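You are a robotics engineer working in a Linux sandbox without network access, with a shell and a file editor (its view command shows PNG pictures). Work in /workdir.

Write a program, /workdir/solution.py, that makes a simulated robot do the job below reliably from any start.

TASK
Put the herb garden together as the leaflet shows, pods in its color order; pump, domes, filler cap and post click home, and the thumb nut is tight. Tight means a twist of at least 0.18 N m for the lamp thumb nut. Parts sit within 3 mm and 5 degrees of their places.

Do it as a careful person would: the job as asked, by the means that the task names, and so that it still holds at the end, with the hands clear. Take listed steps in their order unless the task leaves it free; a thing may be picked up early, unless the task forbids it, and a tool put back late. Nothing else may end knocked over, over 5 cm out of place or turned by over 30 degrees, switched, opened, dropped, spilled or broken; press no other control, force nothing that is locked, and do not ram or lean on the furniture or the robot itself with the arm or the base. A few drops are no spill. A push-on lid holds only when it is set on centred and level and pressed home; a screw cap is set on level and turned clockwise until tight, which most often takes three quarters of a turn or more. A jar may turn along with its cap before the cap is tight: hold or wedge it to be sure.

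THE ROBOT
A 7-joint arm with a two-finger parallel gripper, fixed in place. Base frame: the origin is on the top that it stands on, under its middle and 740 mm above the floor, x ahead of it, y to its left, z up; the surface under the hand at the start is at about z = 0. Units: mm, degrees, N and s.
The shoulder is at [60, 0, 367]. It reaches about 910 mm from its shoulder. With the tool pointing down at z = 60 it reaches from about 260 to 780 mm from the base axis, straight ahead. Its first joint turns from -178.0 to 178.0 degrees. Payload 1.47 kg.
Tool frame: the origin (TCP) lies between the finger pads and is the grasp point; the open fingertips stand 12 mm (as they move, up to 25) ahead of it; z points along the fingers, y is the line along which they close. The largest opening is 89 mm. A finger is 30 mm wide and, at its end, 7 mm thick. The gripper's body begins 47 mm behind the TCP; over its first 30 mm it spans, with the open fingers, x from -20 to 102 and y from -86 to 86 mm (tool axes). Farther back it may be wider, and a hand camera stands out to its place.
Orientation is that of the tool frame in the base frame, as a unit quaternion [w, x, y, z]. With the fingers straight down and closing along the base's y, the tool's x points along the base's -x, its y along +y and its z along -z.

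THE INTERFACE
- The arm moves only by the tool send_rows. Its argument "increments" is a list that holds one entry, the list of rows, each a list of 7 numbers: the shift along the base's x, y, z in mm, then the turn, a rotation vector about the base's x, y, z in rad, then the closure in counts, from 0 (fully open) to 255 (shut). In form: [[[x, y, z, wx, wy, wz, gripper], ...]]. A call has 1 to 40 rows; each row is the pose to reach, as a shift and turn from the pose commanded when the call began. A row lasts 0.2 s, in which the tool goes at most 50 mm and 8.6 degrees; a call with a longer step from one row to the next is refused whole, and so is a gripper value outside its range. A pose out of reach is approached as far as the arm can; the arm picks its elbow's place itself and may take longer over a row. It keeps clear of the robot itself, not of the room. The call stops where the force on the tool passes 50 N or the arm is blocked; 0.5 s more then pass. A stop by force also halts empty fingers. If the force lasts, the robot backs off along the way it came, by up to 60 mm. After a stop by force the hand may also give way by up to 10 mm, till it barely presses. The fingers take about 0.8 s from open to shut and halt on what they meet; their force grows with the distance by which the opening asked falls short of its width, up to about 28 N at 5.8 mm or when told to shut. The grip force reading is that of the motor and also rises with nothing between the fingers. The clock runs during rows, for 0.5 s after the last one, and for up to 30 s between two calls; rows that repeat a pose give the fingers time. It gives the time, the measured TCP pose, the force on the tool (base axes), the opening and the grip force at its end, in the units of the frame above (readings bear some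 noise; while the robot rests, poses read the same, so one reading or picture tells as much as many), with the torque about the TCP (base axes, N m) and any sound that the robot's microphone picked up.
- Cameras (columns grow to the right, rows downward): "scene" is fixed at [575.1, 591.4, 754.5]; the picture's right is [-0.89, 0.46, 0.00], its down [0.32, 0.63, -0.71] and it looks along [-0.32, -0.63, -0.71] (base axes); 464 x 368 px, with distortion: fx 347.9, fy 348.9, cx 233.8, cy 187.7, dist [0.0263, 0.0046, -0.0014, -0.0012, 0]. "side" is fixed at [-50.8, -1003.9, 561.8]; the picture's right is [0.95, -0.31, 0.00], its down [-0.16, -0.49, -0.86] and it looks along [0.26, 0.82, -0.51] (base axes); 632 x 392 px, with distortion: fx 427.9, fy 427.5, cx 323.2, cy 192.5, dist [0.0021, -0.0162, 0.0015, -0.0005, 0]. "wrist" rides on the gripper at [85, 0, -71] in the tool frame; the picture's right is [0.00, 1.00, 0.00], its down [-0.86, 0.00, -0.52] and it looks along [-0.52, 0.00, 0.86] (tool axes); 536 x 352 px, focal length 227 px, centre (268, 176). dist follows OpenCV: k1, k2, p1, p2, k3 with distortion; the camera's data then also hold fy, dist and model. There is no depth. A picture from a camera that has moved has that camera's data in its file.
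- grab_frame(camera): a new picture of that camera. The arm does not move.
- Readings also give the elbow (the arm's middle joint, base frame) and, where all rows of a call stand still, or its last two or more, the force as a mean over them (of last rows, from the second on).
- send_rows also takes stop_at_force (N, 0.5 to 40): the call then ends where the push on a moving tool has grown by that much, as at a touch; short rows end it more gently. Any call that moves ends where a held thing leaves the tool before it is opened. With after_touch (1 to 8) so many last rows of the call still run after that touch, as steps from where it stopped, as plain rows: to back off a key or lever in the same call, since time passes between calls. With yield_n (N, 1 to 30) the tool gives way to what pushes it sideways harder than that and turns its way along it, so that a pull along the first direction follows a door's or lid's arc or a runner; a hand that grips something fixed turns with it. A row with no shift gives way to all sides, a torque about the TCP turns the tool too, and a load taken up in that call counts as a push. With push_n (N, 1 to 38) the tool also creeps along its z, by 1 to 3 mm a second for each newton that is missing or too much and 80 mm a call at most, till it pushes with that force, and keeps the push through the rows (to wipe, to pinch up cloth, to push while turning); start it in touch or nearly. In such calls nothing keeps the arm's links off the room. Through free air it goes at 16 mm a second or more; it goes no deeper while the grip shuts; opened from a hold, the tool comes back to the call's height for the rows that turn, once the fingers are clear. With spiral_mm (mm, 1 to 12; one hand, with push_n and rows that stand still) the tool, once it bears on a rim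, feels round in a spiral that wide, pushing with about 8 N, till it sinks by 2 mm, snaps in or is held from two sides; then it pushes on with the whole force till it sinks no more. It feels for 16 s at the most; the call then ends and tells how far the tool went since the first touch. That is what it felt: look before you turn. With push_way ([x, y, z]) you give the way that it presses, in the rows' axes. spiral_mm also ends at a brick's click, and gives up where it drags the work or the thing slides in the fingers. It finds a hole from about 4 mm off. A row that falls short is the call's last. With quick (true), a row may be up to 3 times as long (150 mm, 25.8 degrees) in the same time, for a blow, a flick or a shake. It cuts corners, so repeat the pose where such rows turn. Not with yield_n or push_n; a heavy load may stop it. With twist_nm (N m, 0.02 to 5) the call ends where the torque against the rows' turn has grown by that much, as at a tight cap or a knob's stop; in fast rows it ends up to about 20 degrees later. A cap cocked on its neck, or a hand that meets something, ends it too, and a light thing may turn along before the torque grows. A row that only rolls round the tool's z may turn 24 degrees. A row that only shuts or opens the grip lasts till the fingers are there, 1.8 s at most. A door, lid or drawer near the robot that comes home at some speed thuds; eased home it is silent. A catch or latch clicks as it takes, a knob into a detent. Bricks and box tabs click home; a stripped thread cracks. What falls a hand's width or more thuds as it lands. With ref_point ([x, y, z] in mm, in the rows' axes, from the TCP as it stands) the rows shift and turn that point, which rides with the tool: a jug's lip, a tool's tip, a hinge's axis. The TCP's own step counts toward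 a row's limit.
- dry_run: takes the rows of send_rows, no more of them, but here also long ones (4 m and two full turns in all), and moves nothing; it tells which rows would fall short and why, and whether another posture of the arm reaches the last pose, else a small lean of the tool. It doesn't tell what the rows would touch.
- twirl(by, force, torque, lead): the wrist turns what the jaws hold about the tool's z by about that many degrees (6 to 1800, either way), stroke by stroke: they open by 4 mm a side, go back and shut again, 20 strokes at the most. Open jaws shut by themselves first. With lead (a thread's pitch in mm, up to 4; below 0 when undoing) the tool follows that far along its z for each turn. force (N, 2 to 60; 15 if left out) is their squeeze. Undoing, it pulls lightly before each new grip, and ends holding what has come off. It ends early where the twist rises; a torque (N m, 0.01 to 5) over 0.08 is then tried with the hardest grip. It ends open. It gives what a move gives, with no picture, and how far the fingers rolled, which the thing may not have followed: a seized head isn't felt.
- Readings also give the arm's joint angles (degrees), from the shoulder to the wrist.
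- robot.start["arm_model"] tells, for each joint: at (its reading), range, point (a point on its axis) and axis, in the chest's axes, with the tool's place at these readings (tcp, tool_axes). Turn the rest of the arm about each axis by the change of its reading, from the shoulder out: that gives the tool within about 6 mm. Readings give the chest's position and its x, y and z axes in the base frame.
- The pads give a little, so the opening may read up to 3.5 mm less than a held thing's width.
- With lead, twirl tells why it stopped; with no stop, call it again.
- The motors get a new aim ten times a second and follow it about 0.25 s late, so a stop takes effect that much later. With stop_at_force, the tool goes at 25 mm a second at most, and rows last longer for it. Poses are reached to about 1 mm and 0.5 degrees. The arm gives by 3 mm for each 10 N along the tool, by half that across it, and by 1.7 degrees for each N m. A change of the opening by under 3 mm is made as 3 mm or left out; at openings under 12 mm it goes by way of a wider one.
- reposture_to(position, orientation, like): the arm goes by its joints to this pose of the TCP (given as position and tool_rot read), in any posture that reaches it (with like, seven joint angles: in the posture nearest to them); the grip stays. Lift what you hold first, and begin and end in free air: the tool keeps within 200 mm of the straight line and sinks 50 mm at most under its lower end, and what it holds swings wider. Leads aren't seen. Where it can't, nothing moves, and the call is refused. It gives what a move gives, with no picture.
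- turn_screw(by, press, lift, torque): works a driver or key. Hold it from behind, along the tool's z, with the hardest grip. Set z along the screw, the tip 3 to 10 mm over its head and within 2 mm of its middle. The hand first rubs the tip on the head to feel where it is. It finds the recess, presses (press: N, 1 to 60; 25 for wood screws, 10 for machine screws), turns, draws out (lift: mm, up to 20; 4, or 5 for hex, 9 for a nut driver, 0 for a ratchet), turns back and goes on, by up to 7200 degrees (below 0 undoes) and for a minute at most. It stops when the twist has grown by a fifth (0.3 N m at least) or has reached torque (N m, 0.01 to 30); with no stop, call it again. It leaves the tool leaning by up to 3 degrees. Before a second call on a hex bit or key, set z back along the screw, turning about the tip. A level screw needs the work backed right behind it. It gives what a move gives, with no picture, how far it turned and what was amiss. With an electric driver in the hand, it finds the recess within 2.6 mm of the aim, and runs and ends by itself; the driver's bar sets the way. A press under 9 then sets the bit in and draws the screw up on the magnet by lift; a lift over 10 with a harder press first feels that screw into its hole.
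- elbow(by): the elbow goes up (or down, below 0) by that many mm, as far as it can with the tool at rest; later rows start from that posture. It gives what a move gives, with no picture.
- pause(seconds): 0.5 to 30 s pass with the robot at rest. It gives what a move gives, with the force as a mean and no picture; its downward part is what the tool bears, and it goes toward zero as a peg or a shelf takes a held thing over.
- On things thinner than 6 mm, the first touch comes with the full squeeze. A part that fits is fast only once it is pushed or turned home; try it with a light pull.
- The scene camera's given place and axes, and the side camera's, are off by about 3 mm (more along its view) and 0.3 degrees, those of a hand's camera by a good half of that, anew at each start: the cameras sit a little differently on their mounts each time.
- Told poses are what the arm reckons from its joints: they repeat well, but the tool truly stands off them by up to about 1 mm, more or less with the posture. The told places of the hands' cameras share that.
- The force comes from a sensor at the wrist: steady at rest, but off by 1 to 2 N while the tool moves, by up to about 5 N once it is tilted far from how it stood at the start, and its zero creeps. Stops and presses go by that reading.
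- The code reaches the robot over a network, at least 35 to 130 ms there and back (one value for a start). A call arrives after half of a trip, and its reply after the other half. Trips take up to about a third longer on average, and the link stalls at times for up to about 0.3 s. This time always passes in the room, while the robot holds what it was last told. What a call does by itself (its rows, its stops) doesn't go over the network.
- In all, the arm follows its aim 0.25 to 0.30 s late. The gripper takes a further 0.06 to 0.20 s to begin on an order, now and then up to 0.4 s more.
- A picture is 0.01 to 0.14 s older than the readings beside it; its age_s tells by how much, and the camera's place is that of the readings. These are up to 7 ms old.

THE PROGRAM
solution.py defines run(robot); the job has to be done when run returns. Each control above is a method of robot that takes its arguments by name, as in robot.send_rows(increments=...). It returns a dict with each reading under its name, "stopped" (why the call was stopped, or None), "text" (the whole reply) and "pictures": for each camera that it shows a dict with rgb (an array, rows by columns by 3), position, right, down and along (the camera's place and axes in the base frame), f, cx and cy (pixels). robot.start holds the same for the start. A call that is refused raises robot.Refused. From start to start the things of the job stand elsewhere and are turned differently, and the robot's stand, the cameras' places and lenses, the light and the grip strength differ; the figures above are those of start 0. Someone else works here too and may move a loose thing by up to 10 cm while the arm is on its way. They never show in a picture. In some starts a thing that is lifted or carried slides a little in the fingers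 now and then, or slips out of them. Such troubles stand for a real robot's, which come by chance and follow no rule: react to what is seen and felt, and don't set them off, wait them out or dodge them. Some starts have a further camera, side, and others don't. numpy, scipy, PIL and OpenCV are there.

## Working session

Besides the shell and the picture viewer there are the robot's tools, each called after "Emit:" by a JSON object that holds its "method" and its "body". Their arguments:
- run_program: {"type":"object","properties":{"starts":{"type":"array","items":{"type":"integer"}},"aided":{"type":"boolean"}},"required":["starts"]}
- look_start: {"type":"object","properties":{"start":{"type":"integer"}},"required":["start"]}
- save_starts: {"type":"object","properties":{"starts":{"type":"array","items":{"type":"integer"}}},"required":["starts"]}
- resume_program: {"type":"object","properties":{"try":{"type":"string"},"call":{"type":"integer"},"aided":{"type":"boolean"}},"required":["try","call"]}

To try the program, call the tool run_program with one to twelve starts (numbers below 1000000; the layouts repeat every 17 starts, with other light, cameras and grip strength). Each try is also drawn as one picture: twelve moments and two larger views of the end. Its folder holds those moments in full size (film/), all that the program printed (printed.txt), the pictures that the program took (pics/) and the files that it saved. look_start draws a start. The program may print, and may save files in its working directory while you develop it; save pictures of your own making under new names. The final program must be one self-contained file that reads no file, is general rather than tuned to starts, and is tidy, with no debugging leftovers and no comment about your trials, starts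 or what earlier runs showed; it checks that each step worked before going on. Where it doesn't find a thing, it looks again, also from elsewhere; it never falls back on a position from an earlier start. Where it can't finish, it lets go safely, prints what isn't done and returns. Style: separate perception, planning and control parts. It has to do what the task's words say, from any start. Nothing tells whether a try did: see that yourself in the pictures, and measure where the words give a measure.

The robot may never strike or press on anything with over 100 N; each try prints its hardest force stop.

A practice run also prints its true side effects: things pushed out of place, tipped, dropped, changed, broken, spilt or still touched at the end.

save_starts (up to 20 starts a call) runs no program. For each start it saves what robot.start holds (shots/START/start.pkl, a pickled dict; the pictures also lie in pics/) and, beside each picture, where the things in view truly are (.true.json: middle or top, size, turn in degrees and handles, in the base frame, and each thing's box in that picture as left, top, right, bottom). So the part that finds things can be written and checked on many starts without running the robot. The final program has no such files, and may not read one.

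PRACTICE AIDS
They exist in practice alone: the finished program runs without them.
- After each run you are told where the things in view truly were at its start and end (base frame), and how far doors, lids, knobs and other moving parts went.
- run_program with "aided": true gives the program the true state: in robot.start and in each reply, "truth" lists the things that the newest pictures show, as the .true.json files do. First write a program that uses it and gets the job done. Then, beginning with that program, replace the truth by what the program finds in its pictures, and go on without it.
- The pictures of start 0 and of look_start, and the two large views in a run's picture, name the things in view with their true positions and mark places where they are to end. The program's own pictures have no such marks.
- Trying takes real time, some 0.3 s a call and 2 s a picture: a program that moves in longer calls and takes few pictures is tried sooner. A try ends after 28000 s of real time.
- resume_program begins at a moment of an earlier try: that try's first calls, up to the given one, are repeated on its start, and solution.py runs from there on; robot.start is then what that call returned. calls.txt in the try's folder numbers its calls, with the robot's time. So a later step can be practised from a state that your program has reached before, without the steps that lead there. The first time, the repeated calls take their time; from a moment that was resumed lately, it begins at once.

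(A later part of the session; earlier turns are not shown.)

Emit:
{"method": "run_program", "body": {"starts": [216,220,229,217,218,219,221,222], "aided": false}}

```text
start 216: the program ran to its end; ended at 1323 s after 756 calls; force stops 0; side effects: none; picture: runs/045_start216/film.png
truly, at the start (base frame, mm): herb garden tank middle [264.0, -197.0, 44.0], turned -81.0 degrees; planting deck middle [315.0, 65.0, 18.0], turned 0.0 degrees; grow basket middle [172.0, -507.0, 29.0], turned 177.0 degrees; basil seed pod middle [121.0, -253.0, 32.0], turned 21.0 degrees; grow basket middle [541.0, -539.0, 29.0], turned -27.0 degrees; chive seed pod middle [316.0, -691.0, 32.0], turned 52.0 degrees; grow basket middle [87.0, -502.0, 29.0], turned 60.0 degrees; dill seed pod middle [201.0, -602.0, 32.0], turned -1.0 degrees; grow basket middle [469.0, -627.0, 29.0], turned 95.0 degrees; thyme seed pod middle [230.0, -530.0, 32.0], turned 179.0 degrees; water gauge middle [398.0, -533.0, 57.0], turned -90.0 degrees; grow lamp middle [440.0, -182.0, 12.0], turned -87.0 degrees; water pump middle [208.0, -424.0, 20.0], turned 124.0 degrees; grow dome middle [470.0, 218.0, 19.0], turned 77.0 degrees; grow dome middle [234.0, 275.0, 19.0], turned -144.0 degrees; grow dome middle [396.0, 182.0, 19.0], turned -76.0 degrees
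truly, at the end (base frame, mm): herb garden tank middle [264.0, -196.0, 44.0], turned -81.0 degrees; planting deck middle [248.0, -198.0, 97.0], turned -81.0 degrees; grow basket middle [265.0, -160.0, 79.0], turned -52.0 degrees; basil seed pod middle [254.0, -89.0, 86.0], turned 83.0 degrees; grow basket middle [277.0, -231.0, 79.0], turned -169.0 degrees; chive seed pod middle [264.0, -159.0, 86.0], turned -57.0 degrees; grow basket middle [254.0, -88.0, 79.0], turned 114.0 degrees; dill seed pod middle [275.0, -231.0, 86.0], turned 24.0 degrees; grow basket middle [288.0, -301.0, 79.0], turned 177.0 degrees; thyme seed pod middle [289.0, -300.0, 86.0], turned 36.0 degrees; water gauge middle [197.0, -97.0, 81.0], turned 28.0 degrees; grow lamp middle [296.0, -190.0, 232.0], turned -82.0 degrees; water pump middle [244.0, -199.0, 31.0], turned -81.0 degrees; grow dome middle [254.0, -88.0, 114.0], turned 7.0 degrees; grow dome middle [277.0, -231.0, 114.0], turned 91.0 degrees; grow dome middle [265.0, -160.0, 114.0], turned -156.0 degrees
dome 1: the part is not where it was
The herb garden is put together.

start 220: the program ran to its end; ended at 1335 s after 696 calls; force stops 0; side effects: none; picture: runs/045_start220/film.png
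truly, at the start (base frame, mm): herb garden tank middle [280.0, -97.0, 44.0], turned -93.0 degrees; planting deck middle [237.0, 165.0, 18.0], turned -2.0 degrees; grow basket middle [123.0, -164.0, 29.0], turned 65.0 degrees; basil seed pod middle [474.0, -420.0, 32.0], turned 49.0 degrees; grow basket middle [200.0, -455.0, 29.0], turned -43.0 degrees; chive seed pod middle [447.0, -478.0, 32.0], turned -72.0 degrees; grow basket middle [146.0, -258.0, 29.0], turned -8.0 degrees; dill seed pod middle [424.0, -606.0, 32.0], turned -90.0 degrees; grow basket middle [265.0, -632.0, 29.0], turned 120.0 degrees; thyme seed pod middle [134.0, -539.0, 32.0], turned 25.0 degrees; water gauge middle [397.0, -397.0, 57.0], turned -95.0 degrees; grow lamp middle [438.0, -96.0, 12.0], turned -91.0 degrees; water pump middle [224.0, -368.0, 20.0], turned -143.0 degrees; grow dome middle [375.0, 354.0, 19.0], turned -126.0 degrees; grow dome middle [178.0, 330.0, 19.0], turned -114.0 degrees; grow dome middle [233.0, 405.0, 19.0], turned 93.0 degrees
truly, at the end (base frame, mm): herb garden tank middle [279.0, -97.0, 44.0], turned -94.0 degrees; planting deck middle [263.0, -96.0, 97.0], turned -93.0 degrees; grow basket middle [279.0, -206.0, 79.0], turned 92.0 degrees; basil seed pod middle [293.0, 11.0, 86.0], turned 69.0 degrees; grow basket middle [292.0, 11.0, 79.0], turned 12.0 degrees; chive seed pod middle [288.0, -60.0, 86.0], turned -61.0 degrees; grow basket middle [287.0, -60.0, 79.0], turned 93.0 degrees; dill seed pod middle [283.0, -131.0, 86.0], turned 73.0 degrees; grow basket middle [281.0, -132.0, 79.0], turned -47.0 degrees; thyme seed pod middle [279.0, -205.0, 86.0], turned -158.0 degrees; water gauge middle [234.0, 14.0, 81.0], turned -55.0 degrees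; grow lamp middle [311.0, -99.0, 232.0], turned -94.0 degrees; water pump middle [258.0, -96.0, 31.0], turned -93.0 degrees; grow dome middle [287.0, -60.0, 114.0], turned 146.0 degrees; grow dome middle [281.0, -132.0, 114.0], turned 103.0 degrees; grow dome middle [292.0, 11.0, 114.0], turned 26.0 degrees
The herb garden is put together.

start 229: the program ran to its end; ended at 1203 s after 676 calls; force stops 0; side effects: none; picture: runs/045_start229/film.png
truly, at the start (base frame, mm): herb garden tank middle [265.0, -230.0, 44.0], turned -96.0 degrees; planting deck middle [280.0, 41.0, 18.0], turned 0.0 degrees; grow basket middle [39.0, -564.0, 29.0], turned -96.0 degrees; basil seed pod middle [305.0, -720.0, 32.0], turned -167.0 degrees; grow basket middle [214.0, -597.0, 29.0], turned 121.0 degrees; chive seed pod middle [325.0, -470.0, 37.0], turned -90.0 degrees; grow basket middle [202.0, -481.0, 29.0], turned 11.0 degrees; dill seed pod middle [207.0, -784.0, 32.0], turned -170.0 degrees; grow basket middle [420.0, -722.0, 29.0], turned -141.0 degrees; thyme seed pod middle [430.0, -632.0, 32.0], turned -16.0 degrees; water gauge middle [406.0, -560.0, 57.0], turned -99.0 degrees; grow lamp middle [446.0, -260.0, 12.0], turned -90.0 degrees; water pump middle [121.0, -464.0, 20.0], turned -175.0 degrees; grow dome middle [431.0, 253.0, 19.0], turned -91.0 degrees; grow dome middle [500.0, 88.0, 19.0], turned 84.0 degrees; grow dome middle [494.0, 178.0, 19.0], turned 115.0 degrees
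truly, at the end (base frame, mm): herb garden tank middle [266.0, -230.0, 44.0], turned -96.0 degrees; planting deck middle [250.0, -229.0, 97.0], turned -96.0 degrees; grow basket middle [275.0, -195.0, 79.0], turned -72.0 degrees; basil seed pod middle [283.0, -124.0, 86.0], turned 22.0 degrees; grow basket middle [268.0, -268.0, 79.0], turned 40.0 degrees; chive seed pod middle [275.0, -194.0, 86.0], turned 130.0 degrees; grow basket middle [282.0, -124.0, 79.0], turned 155.0 degrees; dill seed pod middle [269.0, -268.0, 86.0], turned 123.0 degrees; grow basket middle [261.0, -340.0, 79.0], turned 127.0 degrees; thyme seed pod middle [260.0, -341.0, 86.0], turned 157.0 degrees; water gauge middle [226.0, -119.0, 81.0], turned 46.0 degrees; grow lamp middle [297.0, -234.0, 232.0], turned -96.0 degrees; water pump middle [245.0, -228.0, 31.0], turned -96.0 degrees; grow dome middle [282.0, -124.0, 114.0], turned -126.0 degrees; grow dome middle [275.0, -195.0, 114.0], turned 108.0 degrees; grow dome middle [268.0, -268.0, 114.0], turned 95.0 degrees
The herb garden is put together.

start 217: the program ran to its end; ended at 3552 s after 2332 calls; force stops 0; side effects: none; picture: runs/045_start217/film.png
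truly, at the start (base frame, mm): herb garden tank middle [135.0, -247.0, 44.0], turned -170.0 degrees; planting deck middle [327.0, 87.0, 18.0], turned -1.0 degrees; grow basket middle [195.0, -501.0, 29.0], turned 179.0 degrees; basil seed pod middle [43.0, -398.0, 32.0], turned -16.0 degrees; grow basket middle [561.0, -459.0, 29.0], turned 172.0 degrees; chive seed pod middle [280.0, -711.0, 32.0], turned -174.0 degrees; grow basket middle [164.0, -588.0, 29.0], turned -120.0 degrees; dill seed pod middle [491.0, -538.0, 32.0], turned -12.0 degrees; grow basket middle [248.0, -650.0, 29.0], turned -84.0 degrees; thyme seed pod middle [53.0, -702.0, 32.0], turned -180.0 degrees; water gauge middle [413.0, -509.0, 57.0], turned -83.0 degrees; grow lamp middle [399.0, -239.0, 12.0], turned -92.0 degrees; water pump middle [177.0, -413.0, 20.0], turned 65.0 degrees; grow dome middle [391.0, -57.0, 19.0], turned -103.0 degrees; grow dome middle [236.0, 287.0, 19.0], turned 34.0 degrees; grow dome middle [340.0, 228.0, 19.0], turned 159.0 degrees
truly, at the end (base frame, mm): herb garden tank middle [135.0, -255.0, 44.0], turned -173.0 degrees; planting deck middle [143.0, -237.0, 97.0], turned -173.0 degrees; grow basket middle [254.0, -245.0, 79.0], turned -86.0 degrees; basil seed pod middle [253.0, -246.0, 86.0], turned 152.0 degrees; grow basket middle [38.0, -273.0, 79.0], turned 73.0 degrees; chive seed pod middle [184.0, -254.0, 86.0], turned -51.0 degrees; grow basket middle [183.0, -254.0, 79.0], turned -98.0 degrees; dill seed pod middle [111.0, -265.0, 86.0], turned 175.0 degrees; grow basket middle [111.0, -264.0, 79.0], turned 118.0 degrees; thyme seed pod middle [38.0, -274.0, 86.0], turned -53.0 degrees; water gauge middle [245.0, -189.0, 81.0], turned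 -67.0 degrees; grow lamp middle [435.0, 153.0, 12.0], turned -170.0 degrees; water pump middle [132.0, -234.0, 31.0], turned 7.0 degrees; grow dome middle [38.0, -273.0, 114.0], turned 144.0 degrees; grow dome middle [111.0, -264.0, 114.0], turned -165.0 degrees; grow dome middle [183.0, -254.0, 114.0], turned -13.0 degrees
deck: the garden is not where it was
deck: the deck does not go into the tank
filler cap: the part is not where it was
post: the part stops 35 mm above its seat
post: the part stops 35 mm above its seat
post: the part stops 33 mm above its seat
post: the part stops 32 mm above its seat
post: the part stops 30 mm above its seat
post: the part stops 32 mm above its seat
post: the part stops 33 mm above its seat
lamp: the part has left the fingers
lamp: the part stops 40 mm above its seat
lamp: the part stops 40 mm above its seat
lamp: the part stops 35 mm above its seat
lamp: the part stops 35 mm above its seat
lamp: the part stops 28 mm above its seat
lamp: the part stops 35 mm above its seat
lamp: the garden is not where it was
lamp: the part stops 23 mm above its seat
lamp: the garden is not where it was
lamp: the part stops 28 mm above its seat
lamp: the part stops 29 mm above its seat
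Not done: lamp, thumb nut.

start 218: the program ran to its end; ended at 1227 s after 713 calls; force stops 0; side effects: none; picture: runs/045_start218/film.png
truly, at the start (base frame, mm): herb garden tank middle [270.0, -245.0, 44.0], turned -91.0 degrees; planting deck middle [297.0, 16.0, 18.0], turned -3.0 degrees; grow basket middle [-9.0, -439.0, 29.0], turned 30.0 degrees; basil seed pod middle [451.0, -674.0, 32.0], turned 33.0 degrees; grow basket middle [77.0, -673.0, 29.0], turned 58.0 degrees; chive seed pod middle [74.0, -545.0, 32.0], turned -90.0 degrees; grow basket middle [575.0, -603.0, 29.0], turned -24.0 degrees; dill seed pod middle [498.0, -562.0, 32.0], turned -50.0 degrees; grow basket middle [231.0, -727.0, 29.0], turned 40.0 degrees; thyme seed pod middle [394.0, -690.0, 32.0], turned 54.0 degrees; water gauge middle [398.0, -568.0, 57.0], turned -88.0 degrees; grow lamp middle [427.0, -308.0, 12.0], turned -92.0 degrees; water pump middle [124.0, -383.0, 20.0], turned -108.0 degrees; grow dome middle [188.0, 149.0, 19.0], turned -92.0 degrees; grow dome middle [270.0, 187.0, 19.0], turned 9.0 degrees; grow dome middle [366.0, 147.0, 19.0], turned 99.0 degrees
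truly, at the end (base frame, mm): herb garden tank middle [269.0, -245.0, 44.0], turned -91.0 degrees; planting deck middle [253.0, -244.0, 97.0], turned -91.0 degrees; grow basket middle [279.0, -137.0, 79.0], turned 75.0 degrees; basil seed pod middle [279.0, -137.0, 86.0], turned -119.0 degrees; grow basket middle [277.0, -209.0, 79.0], turned 147.0 degrees; chive seed pod middle [276.0, -209.0, 86.0], turned -32.0 degrees; grow basket middle [274.0, -354.0, 79.0], turned 96.0 degrees; dill seed pod middle [276.0, -282.0, 86.0], turned 174.0 degrees; grow basket middle [275.0, -282.0, 79.0], turned 172.0 degrees; thyme seed pod middle [274.0, -354.0, 86.0], turned 160.0 degrees; water gauge middle [220.0, -136.0, 81.0], turned 61.0 degrees; grow lamp middle [301.0, -245.0, 232.0], turned -92.0 degrees; water pump middle [248.0, -244.0, 31.0], turned 88.0 degrees; grow dome middle [274.0, -354.0, 114.0], turned 164.0 degrees; grow dome middle [275.0, -282.0, 114.0], turned -101.0 degrees; grow dome middle [277.0, -209.0, 114.0], turned -38.0 degrees
pump: the part has left the fingers
pump: the part has left the fingers
The herb garden is put together.

start 219: the program ran to its end; ended at 1226 s after 689 calls; force stops 0; side effects: none; picture: runs/045_start219/film.png
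truly, at the start (base frame, mm): herb garden tank middle [275.0, -200.0, 44.0], turned -89.0 degrees; planting deck middle [291.0, 66.0, 18.0], turned -3.0 degrees; grow basket middle [-16.0, -477.0, 29.0], turned -136.0 degrees; basil seed pod middle [369.0, -744.0, 32.0], turned 90.0 degrees; grow basket middle [535.0, -590.0, 29.0], turned -140.0 degrees; chive seed pod middle [277.0, -723.0, 32.0], turned 170.0 degrees; grow basket middle [-30.0, -285.0, 29.0], turned -12.0 degrees; dill seed pod middle [449.0, -603.0, 32.0], turned -163.0 degrees; grow basket middle [109.0, -550.0, 29.0], turned -139.0 degrees; thyme seed pod middle [237.0, -458.0, 32.0], turned -127.0 degrees; water gauge middle [408.0, -518.0, 57.0], turned -82.0 degrees; grow lamp middle [444.0, -196.0, 12.0], turned -88.0 degrees; water pump middle [183.0, -526.0, 20.0], turned 82.0 degrees; grow dome middle [337.0, 289.0, 19.0], turned -38.0 degrees; grow dome middle [357.0, 203.0, 19.0], turned -155.0 degrees; grow dome middle [425.0, 317.0, 19.0], turned 81.0 degrees
truly, at the end (base frame, mm): herb garden tank middle [275.0, -200.0, 44.0], turned -89.0 degrees; planting deck middle [259.0, -201.0, 97.0], turned -89.0 degrees; grow basket middle [279.0, -94.0, 79.0], turned -74.0 degrees; basil seed pod middle [280.0, -95.0, 86.0], turned -89.0 degrees; grow basket middle [283.0, -309.0, 79.0], turned -33.0 degrees; chive seed pod middle [281.0, -165.0, 86.0], turned 95.0 degrees; grow basket middle [282.0, -237.0, 79.0], turned -12.0 degrees; dill seed pod middle [283.0, -238.0, 86.0], turned 3.0 degrees; grow basket middle [280.0, -165.0, 79.0], turned -33.0 degrees; thyme seed pod middle [284.0, -308.0, 86.0], turned 24.0 degrees; water gauge middle [222.0, -94.0, 81.0], turned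 19.0 degrees; grow lamp middle [306.0, -200.0, 232.0], turned -90.0 degrees; water pump middle [254.0, -201.0, 31.0], turned -89.0 degrees; grow dome middle [279.0, -94.0, 114.0], turned -126.0 degrees; grow dome middle [282.0, -237.0, 114.0], turned 103.0 degrees; grow dome middle [280.0, -165.0, 114.0], turned -162.0 degrees
The herb garden is put together.

start 221: the program ran to its end; ended at 1849 s after 1001 calls; force stops 0; side effects: none; picture: runs/045_start221/film.png
truly, at the start (base frame, mm): herb garden tank middle [250.0, -92.0, 44.0], turned -84.0 degrees; planting deck middle [315.0, 165.0, 18.0], turned 0.0 degrees; grow basket middle [-5.0, -373.0, 29.0], turned -31.0 degrees; basil seed pod middle [396.0, -467.0, 32.0], turned 131.0 degrees; grow basket middle [165.0, -299.0, 29.0], turned -177.0 degrees; chive seed pod middle [558.0, -347.0, 32.0], turned -111.0 degrees; grow basket middle [130.0, -492.0, 29.0], turned -76.0 degrees; dill seed pod middle [62.0, -473.0, 32.0], turned 69.0 degrees; grow basket middle [222.0, -417.0, 29.0], turned 53.0 degrees; thyme seed pod middle [137.0, -604.0, 32.0], turned 112.0 degrees; water gauge middle [397.0, -383.0, 57.0], turned -94.0 degrees; grow lamp middle [438.0, -95.0, 12.0], turned -95.0 degrees; water pump middle [101.0, -229.0, 20.0], turned -152.0 degrees; grow dome middle [203.0, 290.0, 19.0], turned -69.0 degrees; grow dome middle [314.0, 334.0, 19.0], turned -168.0 degrees; grow dome middle [435.0, 313.0, 19.0], turned 102.0 degrees
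truly, at the end (base frame, mm): herb garden tank middle [250.0, -92.0, 44.0], turned -84.0 degrees; planting deck middle [234.0, -93.0, 97.0], turned -84.0 degrees; grow basket middle [252.0, -56.0, 79.0], turned 67.0 degrees; basil seed pod middle [246.0, 16.0, 86.0], turned -178.0 degrees; grow basket middle [267.0, -199.0, 79.0], turned -159.0 degrees; chive seed pod middle [252.0, -56.0, 86.0], turned -44.0 degrees; grow basket middle [260.0, -127.0, 79.0], turned -25.0 degrees; dill seed pod middle [261.0, -126.0, 86.0], turned 135.0 degrees; grow basket middle [246.0, 16.0, 79.0], turned 118.0 degrees; thyme seed pod middle [268.0, -200.0, 86.0], turned 146.0 degrees; water gauge middle [188.0, 11.0, 81.0], turned -30.0 degrees; grow lamp middle [282.0, -88.0, 232.0], turned -85.0 degrees; water pump middle [229.0, -94.0, 31.0], turned -84.0 degrees; grow dome middle [260.0, -127.0, 114.0], turned -169.0 degrees; grow dome middle [246.0, 16.0, 114.0], turned 140.0 degrees; grow dome middle [252.0, -56.0, 114.0], turned 20.0 degrees
dome 2: the part does not click and stands 1.7 mm above its seat
dome 2: the part does not click and stands 1.5 mm above its seat
The herb garden is put together.

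start 222: the program ran to its end; ended at 1154 s after 679 calls; force stops 0; side effects: none; picture: runs/045_start222/film.png
truly, at the start (base frame, mm): herb garden tank middle [413.0, -7.0, 44.0], turned -44.0 degrees; planting deck middle [256.0, 214.0, 18.0], turned 50.0 degrees; grow basket middle [494.0, -366.0, 29.0], turned -99.0 degrees; basil seed pod middle [853.0, -187.0, 32.0], turned 165.0 degrees; grow basket middle [282.0, -138.0, 29.0], turned -11.0 degrees; chive seed pod middle [422.0, -195.0, 32.0], turned 116.0 degrees; grow basket middle [605.0, -245.0, 29.0], turned -54.0 degrees; dill seed pod middle [805.0, -253.0, 32.0], turned -149.0 degrees; grow basket middle [750.0, -435.0, 29.0], turned 48.0 degrees; thyme seed pod middle [779.0, 4.0, 32.0], turned -132.0 degrees; water gauge middle [721.0, -157.0, 57.0], turned -50.0 degrees; grow lamp middle [535.0, 97.0, 12.0], turned -45.0 degrees; water pump middle [641.0, -388.0, 20.0], turned 134.0 degrees; grow dome middle [103.0, 401.0, 19.0], turned 59.0 degrees; grow dome middle [93.0, 258.0, 19.0], turned 173.0 degrees; grow dome middle [153.0, 320.0, 19.0], turned -41.0 degrees
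truly, at the end (base frame, mm): herb garden tank middle [413.0, -7.0, 44.0], turned -44.0 degrees; planting deck middle [402.0, -19.0, 97.0], turned -44.0 degrees; grow basket middle [339.0, 74.0, 79.0], turned -38.0 degrees; basil seed pod middle [339.0, 73.0, 86.0], turned 31.0 degrees; grow basket middle [443.0, -28.0, 79.0], turned 109.0 degrees; chive seed pod middle [393.0, 24.0, 86.0], turned 177.0 degrees; grow basket middle [392.0, 23.0, 79.0], turned -173.0 degrees; dill seed pod middle [444.0, -28.0, 86.0], turned -43.0 degrees; grow basket middle [496.0, -78.0, 79.0], turned -28.0 degrees; thyme seed pod middle [498.0, -76.0, 86.0], turned 3.0 degrees; water gauge middle [300.0, 32.0, 81.0], turned 69.0 degrees; grow lamp middle [434.0, 16.0, 232.0], turned -45.0 degrees; water pump middle [398.0, -22.0, 31.0], turned 136.0 degrees; grow dome middle [339.0, 74.0, 114.0], turned 105.0 degrees; grow dome middle [496.0, -78.0, 114.0], turned 38.0 degrees; grow dome middle [443.0, -28.0, 114.0], turned 170.0 degrees
The herb garden is put together.
```

```bash
cd /workdir && ls && ls runs/045_start217 | head -30 && cut -c1-260 runs/045_start217/log.txt | head -150
```

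```text
a.log
b.log
backup
build.py
c1.log
c2.log
cache.py
cs.py
dbg.py
dev.py
drops.pkl
drops.py
e1.py
e2.py
e3.py
e80.py
e81.py
e82.py
e83.py
e84.py
e85.py
ed.py
ends.py
ex.py
ex2.py
ex3.py
lint.py
m1.py
m2.py
m3.py
m4.py
m5.py
m6.py
m7.py
m8.py
meas.py
mock.py
mont.py
o1.log
o1.py
o2.log
old
p1.py
p2.py
p3.py
p4.py
p5.py
pd.py
pf.py
pics
q1.py
q2.pkl
q2.py
q3.py
q4.py
q5.pkl
q5.py
raw.py
runs
s1.py
sc
shots
show.py
sl.py
solution.py
src
st.py
start0
sv.py
t1.py
t10.py
t100.py
t101.py
t102.py
t103.py
t104.py
t105.py
t11.py
t12.py
t13.py
t14.py
t2.py
t3.py
t34.py
t4.py
t41.py
t48.py
t5.py
t50.py
t51.py
t52.py
t53.py
t54.py
t6.py
t60.py
t61.py
t62.py
t63.py
t64.py
t7.py
t70.py
t71.py
t72.py
t73.py
t74.py
t75.py
t76.py
t77.py
t78.py
t79.py
t8.py
t80.py
t81.py
t82.py
t83.py
t84.py
t85.py
t86.py
t87.py
t88.py
t89.py
t9.py
t90.py
t91.py
t92.py
t93.py
t94.py
t95.py
t96.py
t97.py
t98.py
t99.py
up.py
v
ver.py
x_debug.py
x_dry.py
x_e.py
x_e1.py
x_fault.py
x_peck.py
x_pinch.py
x_stand.py
x_survey.py
x_t.py
z1.py
z2.py
calls.txt
film
film.png
log.txt
pics
printed.txt
scene.pkl
seek.pkl
solution.py
trace.pkl
[  11   11]   swing off [-7.  0.  6. -0.  1. -0. -0.]
[  14   15]   swing off [-7. -0.  7.  0.  1. -0. -1.]
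[  69  167]   swing off [-12.   0.  13.  -0.  -1.   0.   1.]
[  76  174] survey 17 pics lack [] ['green pod', 'purple pod', 'yellow pod', 'red pod'] mount [-1.44, 1.11, -1.22, 0.11, -0.08, -0.3]
[  76  179] plan pump ('1.6 tilt 0 at', [180.0, -411.0], '', 'lean 0')
[  84  185]   sight pic 18 pump m0.66 s0.69 n62 d [-5.  -2.1] 0.1
[  85  187]   sight pic 19 pump m0.65 s0.76 n62 d [0.1 0.2] -0.7
[  90  191]   feel True off [-0.8  0.1 -0.9] z35.9 F[-0.  0.  0.] w67.9 
[  94  193]   grasp z37.0 F[-0.  0.  0.] w51.9 
[ 101  203]   slide [-0.   0.5  0.5] [ 0.2 -0.   0. ] s0.52 n74
[ 101  203]   garden pic 22 True s0.54 n258 tank [0.4 1.2] -0.2 base [0.4 1.2]
[ 114  218]   feel True off [-0.1 -0.6 -0. ] z58.5 F[ 0.  0. -1.] w51.9 
[ 119  223]   feel False off [ 0.3 -0.2  9.4] z53.9 F[0. 0. 1.] w51.9 : the force on the
[ 122  227]    reply snap stopped in row 8: it sank and bears again, or is held from two sides; the commanded pose is now the measured one w 51.9 
[ 122  227]   push 9 {'spiral_mm': 5} moved [-3.1 -0.1 -6. ] z47.9 F[ 0. -1.  0.] w51.9 : it sank and bear
[ 122  227]   bear 22.0 k10.5 moved [0. 0. 0.] []
[ 126  231]   garden pic 23 True s0.68 n170 tank [-3.7 -0.3] -0.0 base [-3.7 -0.3]
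[ 126  280] plan deck ('0.6 tilt 0 at', [327.0, 89.0], 'stage lean 0', 'lean 0')
[ 161  302]   sight pic 24 deck m0.69 s0.67 n138 d [-1.2 -2.9] -0.1
[ 162  304]   sight pic 25 deck m0.65 s0.64 n147 d [-0.2  0. ] -0.0
[ 170  309]   feel True off [ 0.3  0.1 -0.2] z40.7 F[0. 0. 0.] w28.1 
[ 173  311]   grasp z41.8 F[ 0.  0. -0.] w12.1 
[ 180  322]   slide [-0.2  0.   0.2] [ 0.1  0.1 -0.1] s0.71 n191
[ 186  328]   feel True off [ 0.3 -0.3 -0.1] z61.5 F[-0.  0. -1.] w12.1 
[ 190  333]   feel False off [ 0.4 -0.1  7.9] z41.5 F[-0.  0. -1.] w12.1 : the force on the
[ 193  341] plan deck ('2.6 tilt 12 at', [465.0, 375.0], '', 'lean 0')
[ 204  350]   sight pic 29 deck m0.64 s0.77 n140 d [4.  2.3] 0.1
[ 205  352]   sight pic 30 deck m0.61 s0.79 n137 d [ 0.2 -0.4] -0.0
[ 210  355]   feel True off [0.1 0.7 0.5] z43.5 F[ 0. -0.  1.] w27.7 
[ 213  358]   grasp z43.5 F[0. 0. 0.] w12.1 
[ 225  375]   slide [ 0.3  0.6 -0.4] [-0.1 -0.1  0.1] s0.82 n180
[ 225  376]   garden pic 33 False s0.09 n43 tank [0. 0.] 0.0 base [0. 0.]
[ 227  379]   find_again tank False [0. 0. 0.]
[ 227  379] PRINT deck: the garden is not where it was
[ 233  387]   slide [ 0.3  0.6 -0.6] [ 0.  -0.1  0. ] s0.82 n180
[ 242  396]   feel True off [ 0.1  0.7 -1. ] z63.0 F[ 0.  0. -1.] w12.1 
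[ 246  401]   feel False off [0.8 0.3 7.3] z43.3 F[-1. -0.  0.] w12.1 : the force on the
[ 252  407]    refused it found no way there; nothing moved [-37. -23.  -5. 158.  12.  54. -54.] [-107.  -43.   -2.  154.   19.   77. -114.]
[ 260  412]   swing off [ 12.  -2. -10.   1.  -7.  -2.   7.]
[ 265  418]   garden pic 38 True s0.50 n338 tank [ 1.2 -4.1] -0.0 base [ 1.2 -4.1]
[ 265  418]  look_for deck [345.   90.   17.5]
[ 276  430]   garden pic 41 True s0.64 n242 tank [5.4 3.9] 0.3 base [5.4 3.9]
[ 276  435]    cand pic 41 3 views deck m0.85 s0.50 [350.  90.  18.] lean 0
[ 276  435]    cand pic 41 3 views deck m0.86 s0.50 [350.  90.  18.] lean 0
[ 276  435]    cand pic 41 3 views deck m0.85 s0.50 [349.  90.  18.] lean 0
[ 289  451]    cand pic 44 6 views deck m0.90 s0.57 [349.  91.  18.] lean 0
[ 289  451]    cand pic 44 6 views deck m0.91 s0.52 [350.  91.  18.] lean 0
[ 289  451]  looked; lack []
[ 289  455] plan deck ('2.5 tilt 32 at', [349.0, 91.0], '', 'lean 0')
[ 302  464]   sight pic 45 deck m0.67 s0.78 n158 d [-1.1 -1.6] -0.3
[ 308  468]   feel True off [ 0.1  0.1 -0.2] z42.6 F[ 0. -0.  0.] w28.1 
[ 310  470]   grasp z42.7 F[ 0. -0.  0.] w12.1 
[ 319  483]   slide [-0.1  0.3  0.1] [-0. -0. -0.] s0.82 n192
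[ 319  483]   garden pic 48 True s0.94 n19 tank [0. 0.] 0.0 base [0. 0.]
[ 325  490]   feel True off [ 0.2 -0.3  0.1] z135.2 F[ 0. -0. -2.] w12.1 
[ 332  498]   feel False off [ 0.1 -0.   6.8] z125.9 F[-0. -0.  0.] w12.1 : the force on the
[ 334  501]   feel True off [ 0.2 -0.5 -0.1] z135.0 F[ 0. -0. -2.] w12.1 
[ 339  508]   feel False off [0.6 0.1 5.4] z124.5 F[ 1.  0. -1.] w12.1 : the force on the
[ 342  510]   feel True off [-0.1 -0.2  0.3] z135.4 F[ 0. -0. -1.] w12.1 
[ 347  517]   feel False off [0.8 0.5 6.7] z125.8 F[0. 0. 0.] w12.1 : the force on the
[ 349  519]   feel True off [ 0.4 -0.8  0.6] z135.7 F[ 0. -0. -1.] w12.1 
[ 355  527]   feel False off [ 0.4 -1.   7. ] z126.1 F[ 0. -1. -1.] w12.1 : the force on the
[ 357  529]   feel True off [ 0.5 -0.4 -0.2] z134.9 F[ 0. -0. -1.] w12.1 
[ 362  536]   feel False off [ 0.4 -0.5 10.5] z129.6 F[-0. -0. -1.] w12.1 : the force on the
[ 363  537] PRINT deck: the deck does not go into the tank
[ 368  545]   slide [0.8 0.  0.6] [-0.6 -1.3  0.2] s0.65 n190
[ 368  545]   garden pic 50 True s0.95 n19 tank [0. 0.] 0.0 base [0. 0.]
[ 374  552]   feel True off [-0.6  0.1  0.2] z135.1 F[ 0. -0. -1.] w12.1 
[ 380  559]   feel False off [0.5 0.3 6.4] z125.3 F[-0. -0. -0.] w12.1 : the force on the
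[ 382  562]   feel True off [ 0.3 -0.6  0.8] z135.7 F[ 0.  0. -1.] w12.1 
[ 388  569]   feel False off [0.1 0.3 2. ] z120.9 F[0. 0. 1.] w12.1 : the force on the
[ 391  574]   garden pic 51 True s0.62 n186 tank [ 4.2 -0.1] -0.2 base [ 4.2 -0.1]
[ 391  574]   sight pic 51 deck m0.63 s0.68 n161 d [ 0. -0.] -0.0
[ 391  575] plan basket 1 ('0.2 tilt 0 at', [198.0, -499.0], '', 'lean 0')
[ 395  579]   sight pic 52 basket m0.70 s0.70 n129 d [-3.9 -0.2] 0.0
[ 396  580]   sight pic 53 basket m0.58 s0.71 n129 d [-0.3  0.2] 0.0
[ 401  583]   feel True off [ 0.3 -0.2 -0.4] z70.0 F[-0. -0.  0.] w56.6 
[ 404  586]   grasp z70.9 F[-0. -0.  0.] w38.6 
[ 410  596]   slide [ 0.6 -0.2 -0.5] [ 0.  -0.1  0. ] s0.72 n168
[ 410  596]   garden pic 56 True s0.50 n263 tank [-0.3 -0.8] 0.2 base [-0.3 -0.9]
[ 414  601]   feel True off [-0.1 -0.7  0.3] z168.2 F[ 0. -0.  0.] w38.6 
[ 421  613]   feel False off [ 0.3 -0.3  2. ] z120.9 F[-0. -0.  1.] w38.6 : the force on the
[ 424  617]   garden pic 57 True s0.58 n279 tank [ 1.7 -0.9] -0.3 base [ 1.7 -0.9]
[ 424  617]   sight pic 57 basket m0.72 s0.69 n99 d [ 0.  -0.2] 0.0
[ 424  618] plan basket 2 ('0.5 tilt 0 at', [167.0, -585.0], '', 'lean 0')
[ 430  623]   sight pic 58 basket m0.63 s0.70 n128 d [-1.6 -1.7] 0.0
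[ 435  626]   feel True off [-0.7 -0.2  0.7] z71.1 F[ 0. -0.  0.] w56.2 
[ 438  629]   grasp z70.1 F[ 0. -0.  1.] w38.6 
[ 443  639]   slide [ 0.1 -0.4  0. ] [ 0.  0. -0.] s0.76 n135
[ 443  639]   garden pic 61 True s0.58 n252 tank [1.7 2.7] -0.2 base [1.7 2.7]
[ 448  644]   feel True off [-0.1 -0.3 -0.3] z166.3 F[-0. -0.  0.] w38.2 
[ 456  656]   feel True off [ 0.  -0.2  1.4] z119.0 F[-0.  0.  4.] w38.2 
[ 459  660]   garden pic 62 True s0.48 n309 tank [0.  0.2] -0.1 base [0.  0.2]
[ 459  660]   sight pic 62 basket m0.76 s0.71 n98 d [-0.1  1.5] 0.0
[ 459  662] plan basket 3 ('0.7 tilt 0 at', [251.0, -647.0], '', 'lean 0')
[ 465  667]   sight pic 63 basket m0.63 s0.67 n130 d [-5.3 -3.8] 0.0
[ 466  669]   sight pic 64 basket m0.65 s0.70 n129 d [-0.5  0.1] 0.0
[ 471  672]   feel True off [-0.4  0.1 -1. ] z69.4 F[ 0. -0.  0.] w56.2 
[ 474  675]   grasp z70.4 F[ 0. -1.  0.] w39.8 
[ 481  686]   slide [0.7 1.  0.5] [ 0.  -0.1  0. ] s0.70 n157
[ 481  686]   garden pic 67 True s0.65 n293 tank [ 0.4 -0.1] 0.0 base [ 0.4 -0.2]
[ 486  692]   feel True off [-0.2  1.  -0.1] z166.3 F[ 0. -0.  0.] w39.8 
[ 494  703]   feel False off [ 0.3 -0.9  3.3] z120.7 F[ 0. -0.  0.] w39.8 : the force on the
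[ 497  707]   garden pic 68 True s0.51 n390 tank [ 0.2 -0.1] 0.1 base [ 0.2 -0.1]
[ 497  707]   sight pic 68 basket m0.76 s0.71 n99 d [ 0.6 -0.6] 0.0
[ 497  708] plan basket 4 ('0.6 tilt 0 at', [563.0, -461.0], '', 'lean 0')
[ 505  715]   sight pic 69 basket m0.77 s0.69 n129 d [-3.   3.2] 0.0
[ 506  716]   sight pic 70 basket m0.78 s0.67 n130 d [-0.1 -0.1] 0.0
[ 511  720]   feel True off [ 0.4 -0.1 -0.1] z70.3 F[ 0. -0.  0.] w55.8 
[ 515  723]   grasp z70.1 F[-0. -0.  1.] w39.8 
[ 523  735]   slide [-0.2  0.7 -0.1] [-0.   0.1  0. ] s0.70 n169
[ 523  736]   garden pic 73 True s0.69 n303 tank [-0.5  0.1] -0.0 base [-0.4  0.1]
[ 527  740]   feel True off [-0.   0.7  0.4] z167.1 F[-0. -0.  0.] w39.8 
[ 536  752]   feel False off [-0.  -0.7  2.7] z120.4 F[-0. -0.  1.] w39.8 : the force on the
[ 539  756]   garden pic 74 True s0.55 n436 tank [-0.7 -0. ] -0.0 base [-0.7 -0. ]
[ 539  756]   sight pic 74 basket m0.79 s0.72 n99 d [-0.2  0. ] 0.0
[ 539  757] plan green pod ('0.2 tilt 0 at', [46.0, -396.0], '', 'lean 0')
[ 543  760]   sight pic 75 green pod m0.62 s0.86 n87 d [-0.8 -0.4] 0.0
[ 548  764]   feel True off [0.2 0.  0.1] z79.3 F[-0. -1. -0.] w45.6 
[ 550  766]   grasp z79.0 F[-0. -0.  0.] w30.4 
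[ 560  779]   slide [ 1.   0.9 -0.4] [ 0.1 -0.2  0. ] s0.80 n126
[ 560  779]   garden pic 78 True s0.50 n511 tank [-1.4 -1.9] -0.0 base [-1.2 -2.1]
[ 564  783]   feel True off [ 0.5 -0.1 -0.1] z190.8 F[-0. -1.  0.] w30.4 
[ 572  794]   feel False off [ 0.2 -0.3  1.9] z132.3 F[-1. -0.  1.] w30.0 : the force on the
[ 575  798]   garden pic 79 True s0.51 n298 tank [ 0.2 -0.1] -0.1 base [ 0.2 -0.1]
[ 575  798]   sight pic 79 green pod m0.79 s0.91 n38 d [ 0.3 -0.6] 0.0
[ 575  799] plan purple pod ('1.0 tilt 12 at', [284.0, -706.0], '', 'lean 0')
[ 580  805]   sight pic 80 purple pod m0.79 s0.87 n78 d [-5.7 -3.1] 0.0
[ 581  807]   sight pic 81 purple pod m0.78 s0.89 n78 d [ 0.2 -0.4] 0.0
[ 586  810]   feel True off [0.8 0.1 0.3] z81.5 F[-0. -1.  1.] w46.8 
[ 589  812]   grasp z81.4 F[-0. -0.  0.] w30.0 
[ 596  822]   slide [ 1.2 -0.5  0.1] [ 0.1 -0.6 -0. ] s0.86 n126
[ 596  823]   garden pic 84 True s0.51 n833 tank [ 1.3 -1.7] 0.2 base [ 1.3 -0.3]
[ 600  827]   feel True off [-0.1 -0.   0.6] z193.4 F[-0. -0.  0.] w29.6 
[ 609  841]   feel False off [ 0.3 -0.2  2.5] z134.8 F[-1. -0.  0.] w29.6 : the force on the
[ 612  846]   garden pic 85 True s0.52 n454 tank [0.3 0.2] 0.0 base [0.3 0.2]
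[ 612  846]   sight pic 85 purple pod m0.95 s0.87 n38 d [ 0.4 -0.1] 0.0
[ 612  846] plan yellow pod ('0.7 tilt 0 at', [493.0, -539.0], '', 'lean 0')
[ 619  853]   sight pic 86 yellow pod m0.83 s0.82 n87 d [-4.6  0.2] 0.0
[ 620  854]   sight pic 87 yellow pod m0.83 s0.80 n86 d [-0.2  0.5] 0.0
[ 625  858]   feel True off [-0.7  0.4 -0.4] z78.8 F[-0. -0.  0.] w46.4 
[ 628  860]   grasp z79.2 F[-0. -0.  1.] w30.4 
[ 637  874]   slide [0.5 0.8 0.2] [ 0.1 -0.2 -0. ] s0.81 n132
[ 637  874]   garden pic 90 True s0.57 n643 tank [0.5 3. ] -0.1 base [1.4 2.6]
[ 642  879]   feel True off [ 0.4 -0.1  1. ] z191.4 F[-0. -0.  0.] w30.4 
[ 651  890]   feel False off [ 0.2 -0.   3.7] z133.6 F[-0. -0.  1.] w30.4 : the force on the
[ 654  894]   garden pic 91 True s0.53 n473 tank [0.1 0.3] 0.1 base [0.1 0.3]
[ 654  894]   sight pic 91 yellow pod m0.72 s0.81 n38 d [ 1.2 -1.2] 0.0
[ 654  895] plan red pod ('0.7 tilt 12 at', [54.0, -704.0], '', 'lean 0')
[ 659  900]   sight pic 92 red pod m0.77 s0.81 n89 d [1.1 2.1] 0.0
```

```bash
cd /workdir; wc -l src/*
```

```text
    21 src/a_head.py
   241 src/b_geom.py
   239 src/b_kit.py
   454 src/c_perc.py
   323 src/c_scene.py
   209 src/c_seek.py
   123 src/d_kin.py
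   444 src/e_plan.py
   164 src/e_step.py
   174 src/f_ctrl.py
   530 src/g_job.py
  2922 total
```

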